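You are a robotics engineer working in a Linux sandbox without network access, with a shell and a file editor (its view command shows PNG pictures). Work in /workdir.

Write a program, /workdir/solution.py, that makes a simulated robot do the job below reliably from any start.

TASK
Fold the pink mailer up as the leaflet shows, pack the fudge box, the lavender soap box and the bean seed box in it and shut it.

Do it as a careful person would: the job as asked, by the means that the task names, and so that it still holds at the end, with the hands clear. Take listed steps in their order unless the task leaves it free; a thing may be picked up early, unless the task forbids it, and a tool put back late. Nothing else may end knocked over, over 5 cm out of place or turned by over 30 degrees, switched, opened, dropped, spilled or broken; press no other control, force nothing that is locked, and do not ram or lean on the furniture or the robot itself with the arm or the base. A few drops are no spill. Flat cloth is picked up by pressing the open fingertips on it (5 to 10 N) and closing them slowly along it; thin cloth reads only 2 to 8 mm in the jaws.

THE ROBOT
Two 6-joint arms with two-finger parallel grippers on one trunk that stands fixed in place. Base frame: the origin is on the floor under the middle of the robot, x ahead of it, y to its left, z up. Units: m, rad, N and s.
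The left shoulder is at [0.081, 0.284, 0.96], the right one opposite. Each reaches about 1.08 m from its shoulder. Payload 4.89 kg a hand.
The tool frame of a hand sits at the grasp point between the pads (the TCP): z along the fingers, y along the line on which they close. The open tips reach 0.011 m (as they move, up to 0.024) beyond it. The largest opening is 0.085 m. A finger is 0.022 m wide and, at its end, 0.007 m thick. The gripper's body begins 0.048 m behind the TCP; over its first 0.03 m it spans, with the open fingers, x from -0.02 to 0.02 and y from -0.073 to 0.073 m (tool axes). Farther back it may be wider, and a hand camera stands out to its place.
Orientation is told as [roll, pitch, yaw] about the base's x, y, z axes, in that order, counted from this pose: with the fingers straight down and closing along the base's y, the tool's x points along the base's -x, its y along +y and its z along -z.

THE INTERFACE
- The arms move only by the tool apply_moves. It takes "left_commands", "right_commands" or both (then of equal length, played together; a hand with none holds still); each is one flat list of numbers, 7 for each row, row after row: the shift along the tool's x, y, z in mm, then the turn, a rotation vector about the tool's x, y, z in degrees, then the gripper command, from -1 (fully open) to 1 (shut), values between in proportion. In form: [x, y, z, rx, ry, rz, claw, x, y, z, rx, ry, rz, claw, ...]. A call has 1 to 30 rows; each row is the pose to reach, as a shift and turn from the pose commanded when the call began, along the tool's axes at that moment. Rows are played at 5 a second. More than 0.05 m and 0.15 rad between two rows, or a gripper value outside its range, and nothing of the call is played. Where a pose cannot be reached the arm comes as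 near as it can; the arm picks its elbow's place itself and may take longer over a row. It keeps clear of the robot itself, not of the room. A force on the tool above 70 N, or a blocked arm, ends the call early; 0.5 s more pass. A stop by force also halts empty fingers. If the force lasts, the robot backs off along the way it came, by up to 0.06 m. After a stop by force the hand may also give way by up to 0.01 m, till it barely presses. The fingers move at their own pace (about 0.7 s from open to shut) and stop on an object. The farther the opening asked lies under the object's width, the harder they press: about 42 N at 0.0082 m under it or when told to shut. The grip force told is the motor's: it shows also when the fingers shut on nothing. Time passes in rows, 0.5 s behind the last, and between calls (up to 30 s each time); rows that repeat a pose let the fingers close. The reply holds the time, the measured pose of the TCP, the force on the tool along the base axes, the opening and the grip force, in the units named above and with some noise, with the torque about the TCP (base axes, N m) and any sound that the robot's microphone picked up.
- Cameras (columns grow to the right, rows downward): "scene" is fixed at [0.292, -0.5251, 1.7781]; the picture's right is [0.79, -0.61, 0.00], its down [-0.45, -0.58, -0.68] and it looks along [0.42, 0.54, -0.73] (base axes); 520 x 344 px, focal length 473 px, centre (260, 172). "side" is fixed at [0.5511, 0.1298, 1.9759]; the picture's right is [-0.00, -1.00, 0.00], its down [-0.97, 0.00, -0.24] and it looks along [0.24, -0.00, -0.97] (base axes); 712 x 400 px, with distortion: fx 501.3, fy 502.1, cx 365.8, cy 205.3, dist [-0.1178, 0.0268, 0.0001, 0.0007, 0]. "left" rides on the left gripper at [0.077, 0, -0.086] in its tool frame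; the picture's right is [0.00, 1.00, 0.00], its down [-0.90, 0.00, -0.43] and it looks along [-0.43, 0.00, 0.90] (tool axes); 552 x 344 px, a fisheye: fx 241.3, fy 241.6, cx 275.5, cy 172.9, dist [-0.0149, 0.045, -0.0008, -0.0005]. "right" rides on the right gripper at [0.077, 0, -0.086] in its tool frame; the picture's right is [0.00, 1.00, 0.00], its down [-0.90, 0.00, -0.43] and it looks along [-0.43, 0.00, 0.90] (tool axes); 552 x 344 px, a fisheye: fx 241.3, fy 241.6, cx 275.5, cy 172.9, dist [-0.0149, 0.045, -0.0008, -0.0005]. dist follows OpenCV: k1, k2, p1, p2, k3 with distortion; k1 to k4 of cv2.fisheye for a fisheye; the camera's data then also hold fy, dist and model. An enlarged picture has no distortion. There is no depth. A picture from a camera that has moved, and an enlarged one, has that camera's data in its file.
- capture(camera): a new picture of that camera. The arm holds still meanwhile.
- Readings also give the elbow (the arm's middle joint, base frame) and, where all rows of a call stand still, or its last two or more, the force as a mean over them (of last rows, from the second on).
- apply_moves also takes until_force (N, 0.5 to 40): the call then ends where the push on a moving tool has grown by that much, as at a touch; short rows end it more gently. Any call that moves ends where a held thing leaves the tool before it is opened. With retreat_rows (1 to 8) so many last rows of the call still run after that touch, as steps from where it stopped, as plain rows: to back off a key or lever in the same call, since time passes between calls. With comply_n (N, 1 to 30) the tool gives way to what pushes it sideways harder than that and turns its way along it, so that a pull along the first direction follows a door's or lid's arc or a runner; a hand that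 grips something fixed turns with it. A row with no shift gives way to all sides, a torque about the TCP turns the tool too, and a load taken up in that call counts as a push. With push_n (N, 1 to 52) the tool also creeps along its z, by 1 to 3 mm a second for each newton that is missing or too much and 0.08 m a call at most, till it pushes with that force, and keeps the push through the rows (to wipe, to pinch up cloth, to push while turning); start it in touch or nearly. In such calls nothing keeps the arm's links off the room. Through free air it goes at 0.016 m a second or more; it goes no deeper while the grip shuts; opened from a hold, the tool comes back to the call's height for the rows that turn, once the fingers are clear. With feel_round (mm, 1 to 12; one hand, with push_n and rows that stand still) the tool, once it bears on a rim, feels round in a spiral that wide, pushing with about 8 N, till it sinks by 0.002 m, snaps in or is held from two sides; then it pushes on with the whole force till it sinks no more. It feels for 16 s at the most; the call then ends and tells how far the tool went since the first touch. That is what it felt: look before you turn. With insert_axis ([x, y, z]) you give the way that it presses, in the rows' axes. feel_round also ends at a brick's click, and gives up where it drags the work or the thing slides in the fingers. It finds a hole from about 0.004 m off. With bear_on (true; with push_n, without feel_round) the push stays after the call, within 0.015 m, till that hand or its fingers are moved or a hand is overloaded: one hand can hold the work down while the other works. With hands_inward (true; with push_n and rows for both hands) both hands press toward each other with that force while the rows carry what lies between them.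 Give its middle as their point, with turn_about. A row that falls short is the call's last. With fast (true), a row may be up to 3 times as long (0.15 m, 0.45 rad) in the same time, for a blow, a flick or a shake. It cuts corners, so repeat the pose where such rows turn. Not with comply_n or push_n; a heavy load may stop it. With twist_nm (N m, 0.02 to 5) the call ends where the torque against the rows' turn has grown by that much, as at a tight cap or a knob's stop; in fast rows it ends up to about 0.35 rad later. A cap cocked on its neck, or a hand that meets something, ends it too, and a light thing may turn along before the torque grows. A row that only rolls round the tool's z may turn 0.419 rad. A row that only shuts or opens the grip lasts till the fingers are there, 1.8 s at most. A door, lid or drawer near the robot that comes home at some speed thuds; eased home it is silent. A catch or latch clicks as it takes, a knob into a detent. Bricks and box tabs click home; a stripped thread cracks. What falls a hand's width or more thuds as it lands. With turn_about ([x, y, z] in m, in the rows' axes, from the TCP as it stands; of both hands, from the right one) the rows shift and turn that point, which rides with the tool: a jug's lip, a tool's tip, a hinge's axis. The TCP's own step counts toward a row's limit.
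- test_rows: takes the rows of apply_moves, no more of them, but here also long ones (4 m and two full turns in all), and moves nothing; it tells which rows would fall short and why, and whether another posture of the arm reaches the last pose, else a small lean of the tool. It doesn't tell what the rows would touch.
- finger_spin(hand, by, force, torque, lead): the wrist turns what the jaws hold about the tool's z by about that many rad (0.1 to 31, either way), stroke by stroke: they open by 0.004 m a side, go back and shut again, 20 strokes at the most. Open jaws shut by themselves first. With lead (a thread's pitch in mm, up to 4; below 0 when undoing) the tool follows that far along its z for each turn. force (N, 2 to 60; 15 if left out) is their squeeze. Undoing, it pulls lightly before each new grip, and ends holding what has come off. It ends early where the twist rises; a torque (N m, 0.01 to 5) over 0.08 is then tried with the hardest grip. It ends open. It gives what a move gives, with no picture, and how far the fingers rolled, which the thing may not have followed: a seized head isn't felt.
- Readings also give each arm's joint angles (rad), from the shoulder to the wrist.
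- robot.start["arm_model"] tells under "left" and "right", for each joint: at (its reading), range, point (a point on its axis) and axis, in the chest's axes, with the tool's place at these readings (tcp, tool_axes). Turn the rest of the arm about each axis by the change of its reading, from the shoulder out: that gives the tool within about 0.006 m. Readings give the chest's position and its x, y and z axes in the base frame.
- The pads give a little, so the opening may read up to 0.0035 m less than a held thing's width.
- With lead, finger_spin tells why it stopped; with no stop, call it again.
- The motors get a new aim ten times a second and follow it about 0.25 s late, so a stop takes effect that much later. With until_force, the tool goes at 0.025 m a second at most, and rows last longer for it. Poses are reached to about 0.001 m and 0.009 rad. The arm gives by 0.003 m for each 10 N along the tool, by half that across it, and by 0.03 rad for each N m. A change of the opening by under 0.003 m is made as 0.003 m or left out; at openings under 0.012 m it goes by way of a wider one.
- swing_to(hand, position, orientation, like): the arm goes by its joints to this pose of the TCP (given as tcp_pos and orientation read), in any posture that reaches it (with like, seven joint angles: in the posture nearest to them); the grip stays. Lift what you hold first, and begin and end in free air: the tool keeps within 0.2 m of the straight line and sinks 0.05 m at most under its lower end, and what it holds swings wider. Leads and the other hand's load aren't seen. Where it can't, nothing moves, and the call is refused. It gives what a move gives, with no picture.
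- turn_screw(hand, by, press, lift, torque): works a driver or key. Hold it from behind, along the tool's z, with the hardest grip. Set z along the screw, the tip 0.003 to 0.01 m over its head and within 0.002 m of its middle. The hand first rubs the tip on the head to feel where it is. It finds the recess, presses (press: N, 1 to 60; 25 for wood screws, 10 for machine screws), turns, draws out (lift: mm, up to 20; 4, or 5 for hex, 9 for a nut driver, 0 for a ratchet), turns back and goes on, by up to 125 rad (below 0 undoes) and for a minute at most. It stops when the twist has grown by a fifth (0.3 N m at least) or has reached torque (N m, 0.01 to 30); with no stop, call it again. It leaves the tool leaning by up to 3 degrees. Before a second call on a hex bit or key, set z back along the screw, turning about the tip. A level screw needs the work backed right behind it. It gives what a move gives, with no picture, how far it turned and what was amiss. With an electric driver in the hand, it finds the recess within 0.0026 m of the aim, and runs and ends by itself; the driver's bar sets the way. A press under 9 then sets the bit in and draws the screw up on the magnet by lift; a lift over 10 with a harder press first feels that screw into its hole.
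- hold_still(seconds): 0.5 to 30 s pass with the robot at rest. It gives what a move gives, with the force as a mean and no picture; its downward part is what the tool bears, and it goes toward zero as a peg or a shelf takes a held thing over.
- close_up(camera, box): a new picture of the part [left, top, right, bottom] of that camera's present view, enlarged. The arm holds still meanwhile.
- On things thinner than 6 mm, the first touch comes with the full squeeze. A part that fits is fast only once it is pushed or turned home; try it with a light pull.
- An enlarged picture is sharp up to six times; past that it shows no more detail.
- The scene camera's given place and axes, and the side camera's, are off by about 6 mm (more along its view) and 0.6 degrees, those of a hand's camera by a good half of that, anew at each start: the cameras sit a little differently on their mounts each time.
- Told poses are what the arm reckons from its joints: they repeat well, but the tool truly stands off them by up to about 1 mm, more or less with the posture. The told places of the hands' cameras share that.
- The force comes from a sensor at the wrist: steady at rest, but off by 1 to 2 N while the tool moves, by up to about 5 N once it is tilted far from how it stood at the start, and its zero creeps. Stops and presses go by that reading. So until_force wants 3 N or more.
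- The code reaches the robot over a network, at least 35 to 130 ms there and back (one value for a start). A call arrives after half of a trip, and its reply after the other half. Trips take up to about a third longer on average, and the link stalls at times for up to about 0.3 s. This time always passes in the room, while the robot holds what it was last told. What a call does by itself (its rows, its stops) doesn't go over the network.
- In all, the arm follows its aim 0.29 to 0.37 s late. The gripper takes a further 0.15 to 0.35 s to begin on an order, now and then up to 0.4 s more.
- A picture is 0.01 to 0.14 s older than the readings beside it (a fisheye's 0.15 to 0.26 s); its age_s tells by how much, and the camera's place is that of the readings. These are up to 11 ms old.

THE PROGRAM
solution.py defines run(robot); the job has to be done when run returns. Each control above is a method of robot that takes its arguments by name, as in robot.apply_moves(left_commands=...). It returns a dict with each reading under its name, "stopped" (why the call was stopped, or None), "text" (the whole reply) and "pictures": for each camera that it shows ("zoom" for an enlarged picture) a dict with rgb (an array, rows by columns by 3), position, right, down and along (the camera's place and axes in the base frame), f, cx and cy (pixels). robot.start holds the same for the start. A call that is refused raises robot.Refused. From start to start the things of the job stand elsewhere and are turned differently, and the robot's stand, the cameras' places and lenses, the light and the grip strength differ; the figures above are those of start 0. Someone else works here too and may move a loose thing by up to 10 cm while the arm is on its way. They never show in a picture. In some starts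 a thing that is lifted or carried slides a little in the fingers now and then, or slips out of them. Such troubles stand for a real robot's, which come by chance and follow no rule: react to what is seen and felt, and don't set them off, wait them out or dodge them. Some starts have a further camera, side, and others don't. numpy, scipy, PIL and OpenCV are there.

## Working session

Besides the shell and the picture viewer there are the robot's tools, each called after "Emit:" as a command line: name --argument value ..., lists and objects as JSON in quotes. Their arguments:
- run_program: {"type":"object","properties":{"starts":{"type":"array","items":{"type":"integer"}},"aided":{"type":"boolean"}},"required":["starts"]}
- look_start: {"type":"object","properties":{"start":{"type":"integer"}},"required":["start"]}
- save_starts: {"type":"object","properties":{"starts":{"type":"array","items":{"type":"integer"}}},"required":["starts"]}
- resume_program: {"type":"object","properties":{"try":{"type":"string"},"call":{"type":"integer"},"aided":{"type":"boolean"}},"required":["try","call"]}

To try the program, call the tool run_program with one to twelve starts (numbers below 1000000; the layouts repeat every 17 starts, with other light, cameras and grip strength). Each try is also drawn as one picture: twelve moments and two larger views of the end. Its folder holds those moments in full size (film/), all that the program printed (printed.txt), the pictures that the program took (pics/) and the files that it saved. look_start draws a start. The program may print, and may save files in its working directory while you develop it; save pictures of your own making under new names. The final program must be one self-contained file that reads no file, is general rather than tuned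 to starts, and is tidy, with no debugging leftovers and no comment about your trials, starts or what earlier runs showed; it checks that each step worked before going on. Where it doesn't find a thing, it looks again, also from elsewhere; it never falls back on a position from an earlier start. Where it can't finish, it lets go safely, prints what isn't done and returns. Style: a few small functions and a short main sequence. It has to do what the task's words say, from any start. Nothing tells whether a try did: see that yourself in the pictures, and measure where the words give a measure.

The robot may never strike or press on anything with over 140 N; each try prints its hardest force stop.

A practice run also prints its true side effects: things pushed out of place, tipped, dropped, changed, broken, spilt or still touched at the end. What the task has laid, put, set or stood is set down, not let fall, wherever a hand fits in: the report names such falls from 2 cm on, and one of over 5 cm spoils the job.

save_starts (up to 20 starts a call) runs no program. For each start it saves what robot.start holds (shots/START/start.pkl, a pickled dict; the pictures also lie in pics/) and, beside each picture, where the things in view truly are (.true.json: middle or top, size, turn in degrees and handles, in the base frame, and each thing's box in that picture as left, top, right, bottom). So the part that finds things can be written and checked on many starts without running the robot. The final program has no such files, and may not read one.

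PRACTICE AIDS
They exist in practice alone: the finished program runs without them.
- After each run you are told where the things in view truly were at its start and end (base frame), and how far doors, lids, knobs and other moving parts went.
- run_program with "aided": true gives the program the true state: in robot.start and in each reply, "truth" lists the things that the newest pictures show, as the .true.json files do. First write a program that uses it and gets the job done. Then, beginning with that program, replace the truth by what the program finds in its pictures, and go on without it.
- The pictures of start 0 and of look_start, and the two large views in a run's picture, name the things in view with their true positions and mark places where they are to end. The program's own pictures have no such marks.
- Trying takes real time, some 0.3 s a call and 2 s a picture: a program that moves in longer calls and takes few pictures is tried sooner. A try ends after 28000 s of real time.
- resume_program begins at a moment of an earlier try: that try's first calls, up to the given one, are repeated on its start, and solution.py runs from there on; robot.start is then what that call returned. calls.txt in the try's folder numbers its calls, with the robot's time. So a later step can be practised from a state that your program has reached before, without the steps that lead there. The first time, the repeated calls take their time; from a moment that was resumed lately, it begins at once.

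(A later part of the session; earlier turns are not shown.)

```bash
cd /workdir/dev; ls -la; cat lib0.py; cat c1.py
```

```text
total 128
drwxr-xr-x 2 agent agent  4096 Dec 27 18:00 .
drwxr-xr-x 9 agent agent  4096 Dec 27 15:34 ..
-rw-r--r-- 1 agent agent  7625 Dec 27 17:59 c1.py
-rw-r--r-- 1 agent agent  1024 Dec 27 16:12 cam.py
-rw-r--r-- 1 agent agent  1000 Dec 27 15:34 e1.py
-rw-r--r-- 1 agent agent  1735 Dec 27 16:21 e10.py
-rw-r--r-- 1 agent agent  2564 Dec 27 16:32 e11.py
-rw-r--r-- 1 agent agent   906 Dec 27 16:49 e12.py
-rw-r--r-- 1 agent agent   320 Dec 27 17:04 e13.py
-rw-r--r-- 1 agent agent   683 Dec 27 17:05 e14.py
-rw-r--r-- 1 agent agent  1104 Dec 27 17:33 e15.py
-rw-r--r-- 1 agent agent   637 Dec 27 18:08 e16.py
-rw-r--r-- 1 agent agent  1069 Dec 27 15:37 e2.py
-rw-r--r-- 1 agent agent  1199 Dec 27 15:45 e3.py
-rw-r--r-- 1 agent agent  1554 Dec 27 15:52 e4.py
-rw-r--r-- 1 agent agent  1410 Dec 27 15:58 e5.py
-rw-r--r-- 1 agent agent  2104 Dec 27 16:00 e6.py
-rw-r--r-- 1 agent agent  1300 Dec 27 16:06 e7.py
-rw-r--r-- 1 agent agent  1697 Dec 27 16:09 e8.py
-rw-r--r-- 1 agent agent  1900 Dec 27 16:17 e9.py
-rwxr-xr-x 1 agent agent   324 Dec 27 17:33 last
-rw-r--r-- 1 agent agent  7259 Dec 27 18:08 lib0.py
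-rw-r--r-- 1 agent agent  1295 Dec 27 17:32 loc.py
-rwxr-xr-x 1 agent agent    93 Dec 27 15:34 mk
-rwxr-xr-x 1 agent agent  1122 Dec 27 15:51 mont
-rw-r--r-- 1 agent agent 18084 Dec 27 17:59 sim.py
import json, re, time
import numpy as np
from scipy.spatial.transform import Rotation as Rot, Slerp
np.set_printoptions(precision=1, suppress=True, linewidth=200)
LOG = open('log.txt','w')
def print(*a):
    LOG.write(' '.join(map(str,a))+'\n'); LOG.flush()
T0 = time.time()
DOWN = np.diag([-1.0, 1.0, -1.0])
TIP = 24.0

def unit(v):
    v = np.asarray(v, float); return v / np.linalg.norm(v)
def rotm(axis, deg):
    return Rot.from_rotvec(unit(axis) * np.radians(deg)).as_matrix()
def frame(z, cam):
    z = unit(z); x = np.asarray(cam, float); x = unit(x - z * (x @ z))
    return np.column_stack([x, np.cross(z, x), z])

class Rig:
    dec = 0
    def __init__(s, robot):
        s.robot = robot; s.last = robot.start; s.cmd = {}; s.grip = {}; s.n = 0
        for h in ("left", "right"):
            s.cmd[h] = s.meas(h); s.grip[h] = float(np.clip(1 - 2 * s.last[h + "_opening"] / 0.085, -1, 1))
        s.pics = dict(robot.start.get('pictures') or {}); s.O = np.zeros(3); s.B = np.eye(3)
    def meas(s, h):
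        return np.array(s.last[h + "_tcp_pos"]) * 1000, Rot.from_euler("xyz", s.last[h + "_orientation"]).as_matrix() @ DOWN
    def set_box(s, xyz, yaw):
        s.O = np.array(xyz, float); s.B = rotm([0, 0, 1], yaw)
    def box_truth(s):
        m = [t for t in s.last["truth"] if t["name"] == "pink mailer"][0]
        s.set_box([m["centre"][0] * 1000, m["centre"][1] * 1000, 740], m["yaw"])
    def W(s, p, R, tip=TIP):
        R = s.B @ R
        return s.O + s.B @ np.asarray(p, float) - R[:, 2] * tip, R
    def L(s, pose, tip=TIP):
        p, R = pose
        return s.B.T @ (p + R[:, 2] * tip - s.O), s.B.T @ R
    def rows(s, h, way, step, turn):
        p, R = s.cmd[h]; g = s.grip[h]; out = []
        for w in way:
            p2, R2 = w[0], w[1]; g2 = w[2] if len(w) > 2 else g
            rv = Rot.from_matrix(R.T @ R2).as_rotvec()
            n = max(1, int(np.ceil(max(np.linalg.norm(p2 - p) / step, np.degrees(np.linalg.norm(rv)) / turn) - 1e-6)))
            for k in range(1, n + 1):
                out.append((p + (p2 - p) * k / n, R @ Rot.from_rotvec(rv * k / n).as_matrix(), g + (g2 - g) * k / n))
            p, R, g = p2, R2, g2
        return out
    def move(s, left=None, right=None, step=40, turn=8, tag="", **kw):
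        for h in s.cmd:
            if np.linalg.norm(s.last[h + "_contact_force"]) < 2.5 and np.linalg.norm(s.meas(h)[0] - s.cmd[h][0]) > 1.8: s.cmd[h] = (s.meas(h)[0], s.cmd[h][1])
        plan = {h: s.rows(h, w, step, turn) for h, w in (("left", left), ("right", right)) if w}
        n = max(map(len, plan.values()))
        for h in plan: plan[h] += [plan[h][-1]] * (n - len(plan[h]))
        i = 0
        while i < n:
            args = {}
            for h, rows in plan.items():
                p0, R0 = s.cmd[h]; flat = []
                for p, R, g in rows[i:i + 30]:
                    flat += [*(R0.T @ (p - p0)), *np.degrees(Rot.from_matrix(R0.T @ R).as_rotvec()), g]
                args[h + "_commands"] = [float(x) for x in flat]
            before = dict(s.cmd)
            s.last = s.robot.apply_moves(**args, **kw); s.n += 1
            why = s.last["stopped"]
            extra = [l for l in s.last["text"].split("\n") if not re.match(r"time|chest|(left|right)[_ ](tcp|ori|cont|torq|open|fing|joint|elbow)", l) and l.strip()]
            if extra: print("   text:", extra)
            for h, rows in plan.items():
                p, R, g = rows[i:i + 30][-1]; s.cmd[h] = (p, R); s.grip[h] = g
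            if why:
                m = re.search(r"row (\d+)", why); k = int(m.group(1)) if m else 1
                for h, rows in plan.items():
                    pm, Rm = s.meas(h); s.cmd[h] = (pm, Rm); s.grip[h] = rows[i + k - 1][2]
                    if m and "row's line" in why:
                        pts = [before[h]] + rows[i:i + 30]
                        a, b = pts[k - 1][0], pts[k][0]; d = b - a
                        s.cmd[h] = (a + (pm - a) @ d / max(d @ d, 1e-9) * d, pts[k][1])
                if "left the tool" not in why: break
                i += k - 1
                for h, rows in plan.items(): rows.insert(i, rows[i])
                i += 1; n += 1
                continue
            i += 30
            if "push_n" in kw:
                for h in plan: s.cmd[h] = s.meas(h)
            for h in plan:
                e = np.linalg.norm(s.meas(h)[0] - s.cmd[h][0]); ea = np.degrees(Rot.from_matrix(s.meas(h)[1].T @ s.cmd[h][1]).magnitude())
                if e > 9 + 0.6 * np.linalg.norm(s.last[h + "_contact_force"]) or ea > 12:
                    s.log(tag, list(plan)); print(s.last["text"][-300:]); raise Stop("fell short")
        s.log(tag, list(plan))
        return s.last
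    def test(s, **poses):
        args = {}
        for h, way in poses.items():
            p0, R0 = s.cmd[h]
            args[h + "_commands"] = [float(x) for p, R, g in way for x in [*(R0.T @ (p - p0)), *np.degrees(Rot.from_matrix(R0.T @ R).as_rotvec()), g]]
        s.n += 1
        return s.robot.test_rows(**args)
    def log(s, tag, hands=("left", "right")):
        r = s.last; t = f"#{s.n} {tag} t={r['time']:.0f}/{time.time()-T0:.0f}"
        for h in hands:
            p, R = s.L(s.meas(h)); e = s.B.T @ (s.meas(h)[0] - s.cmd[h][0])
            t += f" | {h[0]} {p} e{e} F{s.B.T @ np.array(r[h + '_contact_force'])}" + (f" op{r[h + '_opening'] * 1000:.1f}" + (f" ff{r[h + '_finger_force']:.0f}" if r[h + '_finger_force'] > 2 else '') if r[h + '_opening'] > 0.0003 else "")
        if r["stopped"]: t += " STOP " + str(r["stopped"])[11:80]
        snd = [l for l in r["text"].split("\n") if re.search("sound|click|thud|heard|crack", l)]
        if snd: t += " SOUND " + " ".join(snd)[:120]
        if "truth" in r:
            T = r["truth"]; m = [x for x in T if x["name"] == "pink mailer"]
            t += " | "
            if m: t += f"box{s.B.T @ (np.array(m[0]['centre']) * 1000 - s.O)} yaw{m[0]['yaw']} tilt{m[0]['tilt']} "
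            t += " ".join("".join(w[0] for w in x["name"].split()[2:]).upper() + f"={x['now']:.{s.dec}f}" for x in T if "moves" in x and abs(x["now"]) > 0.5)
        print(t)
    def snap(s, cam, centre=None, half=150):
        if centre is None:
            r = s.robot.capture(camera=cam)
        else:
            if cam not in s.pics: s.pics[cam] = s.robot.capture(camera=cam)["pictures"][cam]
            c = s.pics[cam]
            q = s.O + s.B @ np.array(centre, float) - c["position"] * 1000; z = q @ c["along"]
            x, y, w = q @ c["right"] / z * c["f"] + c["cx"], q @ c["down"] / z * c["f"] + c["cy"], half / z * c["f"]
            H, Wd = c["rgb"].shape[:2]
            r = s.robot.close_up(camera=cam, box=[int(max(0, x - w)), int(max(0, y - w * .6)), int(min(Wd, x + w)), int(min(H, y + w * .6))])
        s.n += 1
        if "truth" in r: s.last = {**s.last, "truth": r["truth"]}
        return r
    def hold(s, t=1, tag="hold"):
        s.last = s.robot.hold_still(seconds=t); s.n += 1; s.log(tag)
    def ang(s, name):
        for x in s.last["truth"]:
            if "moves" in x and "".join(w[0] for w in x["name"].split()[2:]).upper() == name: return x["now"]
        return float("nan")

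class Stop(Exception): pass
def run(robot):
    try: main(robot)
    except Stop as e: print("STOPPED", e)
U, V, Z = np.eye(3)
EDGE = -35
def sc(a): return np.sin(np.radians(a)), np.cos(np.radians(a))
def reach(w): return -33 + np.sqrt(57.5 ** 2 - (w / 2 - 5.7) ** 2)
def HAND(s): return "right" if s > 0 else "left"
def at(g, p, R, w=0): return (*g.W(p, R, reach(w)), 1 - 2 * w / 85)
def go(g, s, way, **kw): return g.move(**{HAND(s): way}, **kw)
def lean(deg, toward, cam):
    """the body leans by deg toward a direction"""
    s, c = sc(deg); return frame(-s * np.array(toward, float) - c * Z, cam)
def flat(R, axis):
    x = np.cross(axis, R[:, 2]); return frame(R[:, 2], x * np.sign(x @ R[:, 0]))
UP = frame(-Z, -V)
def press(g, s, u, v, R=UP, w=85, high=90, depth=13):
    go(g, s, [at(g, [u, v, high], R, w), at(g, [u, v, 10], R, w)])
    go(g, s, [at(g, [u, v, 3 - depth], R, w)], step=6, tag="press")
def rise(g, s, dz=100):
    p, R = g.cmd[HAND(s)]; return (p + dz * Z, R)

FINGER = np.array([(x * a, y * b, -z) for z in np.arange(0, 70, 1.5) for a in (1, -1) for b in (1, -1) for x, y in
                   ([(11, 6.5), (8, np.interp(z, [0, 5.7], [6.5, 13.5]))] if z < 39 else [(19.5, 13.5), (13.5, np.interp(z, [39, 47, 88], [13.5, 29, 63]))])])
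def touch(g, R, spot, normal, out, margin, length=70):
    """the shut finger against a panel at spot, pushing along normal; the panel ends margin away along out"""
    P = FINGER[FINGER[:, 2] > -length] @ R.T
    return at(g, spot - normal * (1.4 + (P[P @ out < margin] @ normal).max()), R)

def back_wall(g):
    RH = lean(60, -V, -Z); RP = lean(50, U, Z)
    low = lambda v, z, w=85: at(g, np.array([0, v, z]) - 11 * RH[:, 0], RH, w)
    def push(b, rho=195):
        s, c = sc(b); n = -s * V + c * Z
        return at(g, np.array([62, 54, 1.4]) + rho * (c * V + s * Z) - n * (1.4 + 11 * abs(s) + 25 * max(c, 0) + 8 * max(-c, 0)), RP)
    g.move(left=[low(-100, 120), low(-100, 12)], right=[at(g, [150, 250, 120], RP), at(g, [150, 250, 12], RP)], tag="ready")
    go(g, -1, [low(-100, -12)], step=5, tag="seesaw")
    go(g, 1, [at(g, [62, 250, 12], RP)], step=25, tag="under")
    go(g, -1, [low(-100, 10), low(-60, 25), low(-12, 25)], step=12)
    go(g, -1, [low(-12, -11)], step=6, tag="hold")
    go(g, 1, [push(b) for b in range(15, 101, 10)], step=20, tag="bw95")
    go(g, 1, [push(b) for b in (105, 115, 125, 135)], step=15, tag="bw135")
    g.hold(3)
    RB = flat(lean(45, unit(1.2 * V + U), Z), U) @ rotm(Z, 135)
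    def crease(b):
        r = np.interp(b, [100, 152], [58, 50]); s, c = sc(b); out = c * V + s * Z
        return touch(g, RB, np.array([15, 54, 1.4]) + r * out, c * Z - s * V, out, 0, 20)
    go(g, 1, [push(b) for b in range(125, 70, -10)] + [push(60), at(g, [150, 190, 150], RP), at(g, [150, 170, 80], RB), at(g, [40, 140, 50], RB), crease(55)], tag="bw back")
    go(g, 1, [crease(b) for b in (70, 85, 100, 115, 130)], step=10, tag="bw130")
    go(g, 1, [crease(b) for b in (140, 152)], step=5, tag="bw150")
    g.hold(12)
    go(g, 1, [crease(b) for b in (135, 120, 105, 90, 70)] + [at(g, [200, 130, 130], RB)], step=20, tag="bw off")
    go(g, -1, [low(-12, 15), low(-60, 120)], tag="free")

def front_wall(g):
    R = flat(lean(50, unit(1.0 * U - V), -Z), U); RH = lean(12, -V, -V)
    def push(a, r=53):
        s, c = sc(a); out = s * Z - c * V
        return touch(g, R, np.array([25, -54, 1.4]) + r * out, s * V + c * Z, out, 62.3 - r, 60)
    g.move(left=[at(g, [-150, -60, 150], UP, 85), at(g, [0, 5, 120], RH, 85)], right=[at(g, [230, -60, 150], UP), at(g, [90, -135, 60], R), at(g, [40, -130, 10], R), at(g, [30, -128, -22], R)])
    go(g, -1, [at(g, [0, 28, 12], RH, 85)]); go(g, -1, [at(g, [0, 28, -11], RH, 85)], step=6, tag="press")
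    go(g, 1, [push(a) for a in (-8, 10, 30, 50, 70, 90, 110, 130)], step=8, tag="fw130")
    go(g, 1, [push(a) for a in (140, 152)], step=5, tag="fw150")
    g.hold(12)
    go(g, 1, [push(a) for a in (130, 110, 90, 70)] + [at(g, [150, -130, 90], R)], step=20, tag="fw back")

def ears(g, s, wall=85):
    RH = lean(12, -V, -V)
    go(g, -s, [at(g, [-s * 45, 5, 60], RH, 85), at(g, [-s * 45, 5, 12], RH, 85)]); go(g, -s, [at(g, [-s * 45, 5, -10], RH, 85)], step=6, tag="press")
    sw, cw = sc(wall)
    for t in (1, -1):
        def push(gam, d, r=13):
            R = lean(52, unit(s * U - V * np.interp(gam, [60, 150], [0, 0.5]) * (t > 0)), -V)
            sg, cg = sc(gam); rad = t * cw * V + sw * Z; nin = -t * sw * V + cw * Z
            e, o = s * cg * U + sg * nin, s * sg * U - cg * nin
            return at(g, np.array([94.8 * s, 54 * t, 1.4]) + r * rad + d * e + o * (1.4 + 11 * abs(cg) + 5 * abs(sg)), R)
        R = push(0, 30)[1]; R = g.B.T @ R
        go(g, s, [at(g, [s * 190, t * 100, 90], R), push(-30, 42)])
        go(g, s, [push(x, np.interp(x, [0, 70, 155], [41, 38, 38])) for x in list(range(0, 146, 20)) + [155]], step=10, tag=f"ear {s} {t}")
        g.hold(3)
        go(g, s, [push(x, d) for x, d in ((135, 39), (115, 40), (95, 41), (65, 42))] + [at(g, [s * 190, 0, 90], R)], step=20, tag="ear back")

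def nudge(g, s):
    go(g, s, [at(g, [s * 190, 130, 205], UP), at(g, [s * 50, 130, 205], UP), at(g, [s * 50, 90, 205], UP)])
    go(g, s, [at(g, [s * 50, 42, 205], UP)], step=15, tag="nudge bw")
    go(g, s, [at(g, [s * 50, 90, 205], UP), at(g, [s * 50, 100, 260], UP), at(g, [s * 50, -60, 260], UP), at(g, [s * 50, -90, 48], UP)], tag="between")
    go(g, s, [at(g, [s * 50, -63, 48], UP)], step=8, tag="nudge fw")
    go(g, s, [at(g, [s * 50, -80, 48], UP), at(g, [s * 70, -95, 100], UP)], step=20, tag="nudged")

def side(g, s):
    ve = g.edge - g.O[0]
    R = lean(50, unit(-V), -Z)
    def lift(a, r=105):
        sa, ca = sc(a); P = FINGER @ R.T; n = ca * Z - s * sa * U; tip = ve - 9
        return at(g, np.array([98.3 * s, tip, 1.4]) + r * (s * ca * U + sa * Z) - n * (1.4 + (P[P[:, 1] + tip > -51] @ n).max()), R)
    go(g, s, [at(g, [s * 203, -100, 90], R), at(g, [s * 203, -75, -5], R), at(g, [s * 203, -65, -30], R), lift(-4)])
    go(g, s, [lift(a) for a in (0, 10, 25, 40, 55, 70, 85)], step=12, tag="under side")
    go(g, s, [lift(a) for a in (65, 45, 25)] + [at(g, [s * 240, -90, 60], R)], step=25, tag="let go")
    def raise_(a, tilt):
        R = lean(tilt, s * U, -V); sa, ca = sc(a); out = s * ca * U + sa * Z
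        return touch(g, R, np.array([98.3 * s, 0, 1.4]) + 112 * out, ca * Z - s * sa * U, out, 17.5, 39)
    go(g, s, [at(g, [s * 260, 0, 50], lean(50, s * U, -V)), raise_(28, 50)], tag="side ready")
    go(g, s, [raise_(45, 47), raise_(55, 42), raise_(65, 33), raise_(78, 18), raise_(90, 0)], step=15, tag="side up")
    def roll(rel, w, b=45):
        sa, ca = sc(rel); h = np.array([98.3 * s, 0, 64.3]) + 7 * (-s * sc(rel / 2)[0] * U + sc(rel / 2)[1] * Z)
        c = h + b * (ca * Z - s * sa * U) + 1.4 * (s * ca * U + sa * Z)
        back = np.interp(rel, [0, 25, 35, 90, 100], [13.5, 13.5, 6.5, 6.5, 0])
        return at(g, c + s * (w / 2 + back) * U - np.interp(rel, [0, 25, 35], [6, 6, 0]) * Z, UP, w)
    go(g, s, [roll(r, 0) for r in (10, 25, 40)], step=8, tag="roll40")
    go(g, s, [roll(55, 25), roll(70, 50), roll(85, 60)], step=8, tag="roll85")
    go(g, s, [roll(100, 56), roll(115, 49), roll(130, 42)], step=5, tag="roll130")

def lock(g, s, z=9, rise_=3):
    go(g, s, [at(g, [s * (100.5 - w / 2), 0, h], UP, w) for w, h in ((38, 28), (35, 18), (31, z))], step=4, tag="low")
    go(g, s, [at(g, [s * (100 - w / 2), 0, z + rise_ * np.interp(w, [10, 22], [1, 0])], UP, w) for w in (26, 22, 18, 14, 10)], tag="close")
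    go(g, s, [at(g, [s * 94.8, 0, z + rise_], UP, w) for w in (6, 6, 6)], tag="pinch")
    go(g, s, [at(g, [s * 94.8, 0, z + rise_], UP, 18)] * 2, tag="open")
    go(g, s, [rise(g, s)], tag="off")
```

```bash
cd /workdir/dev; cat e15.py; cat e16.py; cat loc.py; cat mk; cat last; cat mont; ls /workdir/runs | tail -8
```

```text
def main(robot):
    g = Rig(robot); g.box_truth(); RN = UP
    O, B = g.O.copy(), g.B.copy()
    g.set_box([560, -300, 740], -90)
    go(g, 1, [at(g, [0, -40, 60], UP), at(g, [0, -40, -12], UP)])
    go(g, 1, [at(g, [0, 40, -12], UP)], step=4, until_force=4, tag="edge")
    g.edge = g.meas("right")[0][0] + 11; print("edge", g.edge)
    go(g, 1, [at(g, [0, -30, -12], UP), at(g, [0, -30, 100], UP)])
    g.O, g.B = O, B
    g.move(left=[at(g,[-195,70,60],RN),at(g,[-195,70,1],RN)], right=[at(g,[195,70,100],RN),at(g,[195,70,1],RN)], tag="above")
    g.set_box([g.edge + 28, O[1] + 10, 740], -90)
    g.move(left=[at(g,[-195,60.7,1],RN),at(g,[-195,66,1],RN)], right=[at(g,[195,60.7,1],RN),at(g,[195,66,1],RN)], step=12, tag="push")
    g.move(left=[at(g,[-195,66,120],RN)], right=[at(g,[195,66,120],RN)], tag="up")
    g.box_truth()
    back_wall(g); g.box_truth()
    front_wall(g); g.box_truth(); g.snap("scene",[0,0,50],200)
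    go(g,-1,[rise(g,-1)]); ears(g,1); g.box_truth()
    go(g,-1,[rise(g,-1)]); press(g,-1,-100,0); g.box_truth()
    side(g,1); g.snap("right"); g.snap("scene",[60,0,50],130)
def main(robot):
    g = Rig(robot); g.set_box([603, 31, 740], -90); g.edge = 570; g.grip["right"]=1-12/85; g.dec=1
    go(g,1,[at(g,[94.8,0,10],UP,18)]*2,tag="open")
    go(g,1,[rise(g,1)],tag="off")
    go(g,1,[at(g,[95,0,75],UP)])
    for z in (56,50,45): go(g,1,[at(g,[95,0,z],UP)],step=4,tag=f"top {z}")
    go(g,1,[at(g,[95,0,90],UP)],tag="top off")
    go(g,1,[at(g,[95,0,90],UP,22),at(g,[95,0,25],UP,22)],tag="around")
    go(g,1,[at(g,[95,0,25],UP,7)]*3,tag="pinch")
    for z in (20,15,10): go(g,1,[at(g,[95,0,z],UP,7)],step=2,tag=f"down {z}")
    go(g,1,[at(g,[95,0,12],UP,20)]*2,tag="open")
    go(g,1,[rise(g,1)],tag="off")
import sys,time,builtins,os; sys.path.insert(0,'/workdir/dev')
from sim import *
def env(*files):
    os.chdir('/tmp'); ns={}
    for fn in files:
        exec(compile(open('/workdir/dev/'+fn).read(),fn,'exec'),ns); ns['print']=builtins.print
    return ns
import re
def setup(*files,state=None,shots=None,views=((-35,30),),half=0.22,quiet=(),**kw):
    ns=env('lib0.py',*files); S=Sim((593,10),-90,565,**kw)
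    if state: S.load(open(f'/tmp/{state}.st','rb').read())
    Rig=ns['Rig']
    def log(g,tag,hands=('left','right')):
        if not tag: return
        r=g.last; m=r['truth'][0]; t=f"{tag} t={r['time']:.0f} "+' '.join(f"{h[0]}F{g.B.T@r[h+'_contact_force']}" for h in hands)+f" box{g.B.T@(m['centre']*1000-g.O)} y{m['yaw']} t{m['tilt']} "
        t+=" ".join("".join(w[0] for w in x["name"].split()[2:]).upper()+f"={x['now']:.0f}" for x in r['truth'] if "moves" in x and abs(x["now"])>2)
        print(t+(' STOP' if r['stopped'] else ''),'|',S.report())
        if shots is None or re.search(shots,tag): S.shot(tag,views,half)
    Rig.log=log; Rig.snap=lambda *a,**k:None
    g=Rig(S)
    for h in('left','right'): g.cmd[h]=(S.cmd[h][0]*1000,S.cmd[h][1]); g.grip[h]=S.g[h]
    g.box_truth(); g.edge=565
    return ns,S,g
def keep(S,name): open(f'/tmp/{name}.st','wb').write(S.save())
#!/bin/bash
cd /workdir/dev; cat "$@" > ../solution.py; python3 -m py_compile ../solution.py
#!/bin/bash
cd /workdir; d=$(ls -d runs/* | tail -1); date; echo $d; cat $d/log.txt 2>/dev/null | grep -vE '^#[0-9]+  t=' | sed -E 's/ op85\..//g; s/ tilt0//; s/\[ +/[/g; s/  +/ /g; s/ e\[-?[01]\.[0-9]? +-?[01]\.[0-9]? +-?[01]\.[0-9]? ?\]//g' | cut -c1-${1:-260} || ls $d; ls $d/pics | grep png | grep -v ^000 | tr '\n' ' '
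#!/usr/bin/env python3
import sys,glob,cv2,numpy as np
# mont [run|-] cols [scale] [names...]
a=sys.argv[1:]
d=sorted(glob.glob('/workdir/runs/*'))[-1] if a[0]=='-' else sorted(glob.glob(f'/workdir/runs/{a[0]}*'))[-1]
cols=int(a[1]); sc=float(a[2]) if len(a)>2 else 1
fs=[f for f in sorted(glob.glob(d+'/pics/*.png')) if not f.split('/')[-1].startswith('000')]
if len(a)>3:
    if a[3]=='film': fs=sorted(glob.glob(d+'/film/*.png'))
    elif ':' in a[3]: i,j=[int(x) if x else None for x in a[3].split(':')]; fs=fs[i:j]
    else: fs=[f for n in a[3:] for f in fs if f.split('/')[-1].startswith(n)]
ims=[cv2.imread(f) for f in fs]
ims=[cv2.resize(i,None,fx=sc,fy=sc,interpolation=cv2.INTER_AREA if sc<1 else cv2.INTER_CUBIC) for i in ims]
H=max(i.shape[0] for i in ims); W=max(i.shape[1] for i in ims)
out=np.zeros((H*((len(ims)+cols-1)//cols),W*min(cols,len(ims)),3),np.uint8)
for k,(i,f) in enumerate(zip(ims,fs)):
    i=i.copy(); cv2.putText(i,f.split('/')[-1][:-4],(4,16),0,0.5,(0,255,255),1)
    out[k//cols*H:k//cols*H+i.shape[0],k%cols*W:k%cols*W+i.shape[1]]=i
cv2.imwrite('/workdir/my/m.png',out); print(out.shape)
018_start10
019_start10
020_start10
021_start10
022_start10
023_start10
024_start10
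025_start10
```

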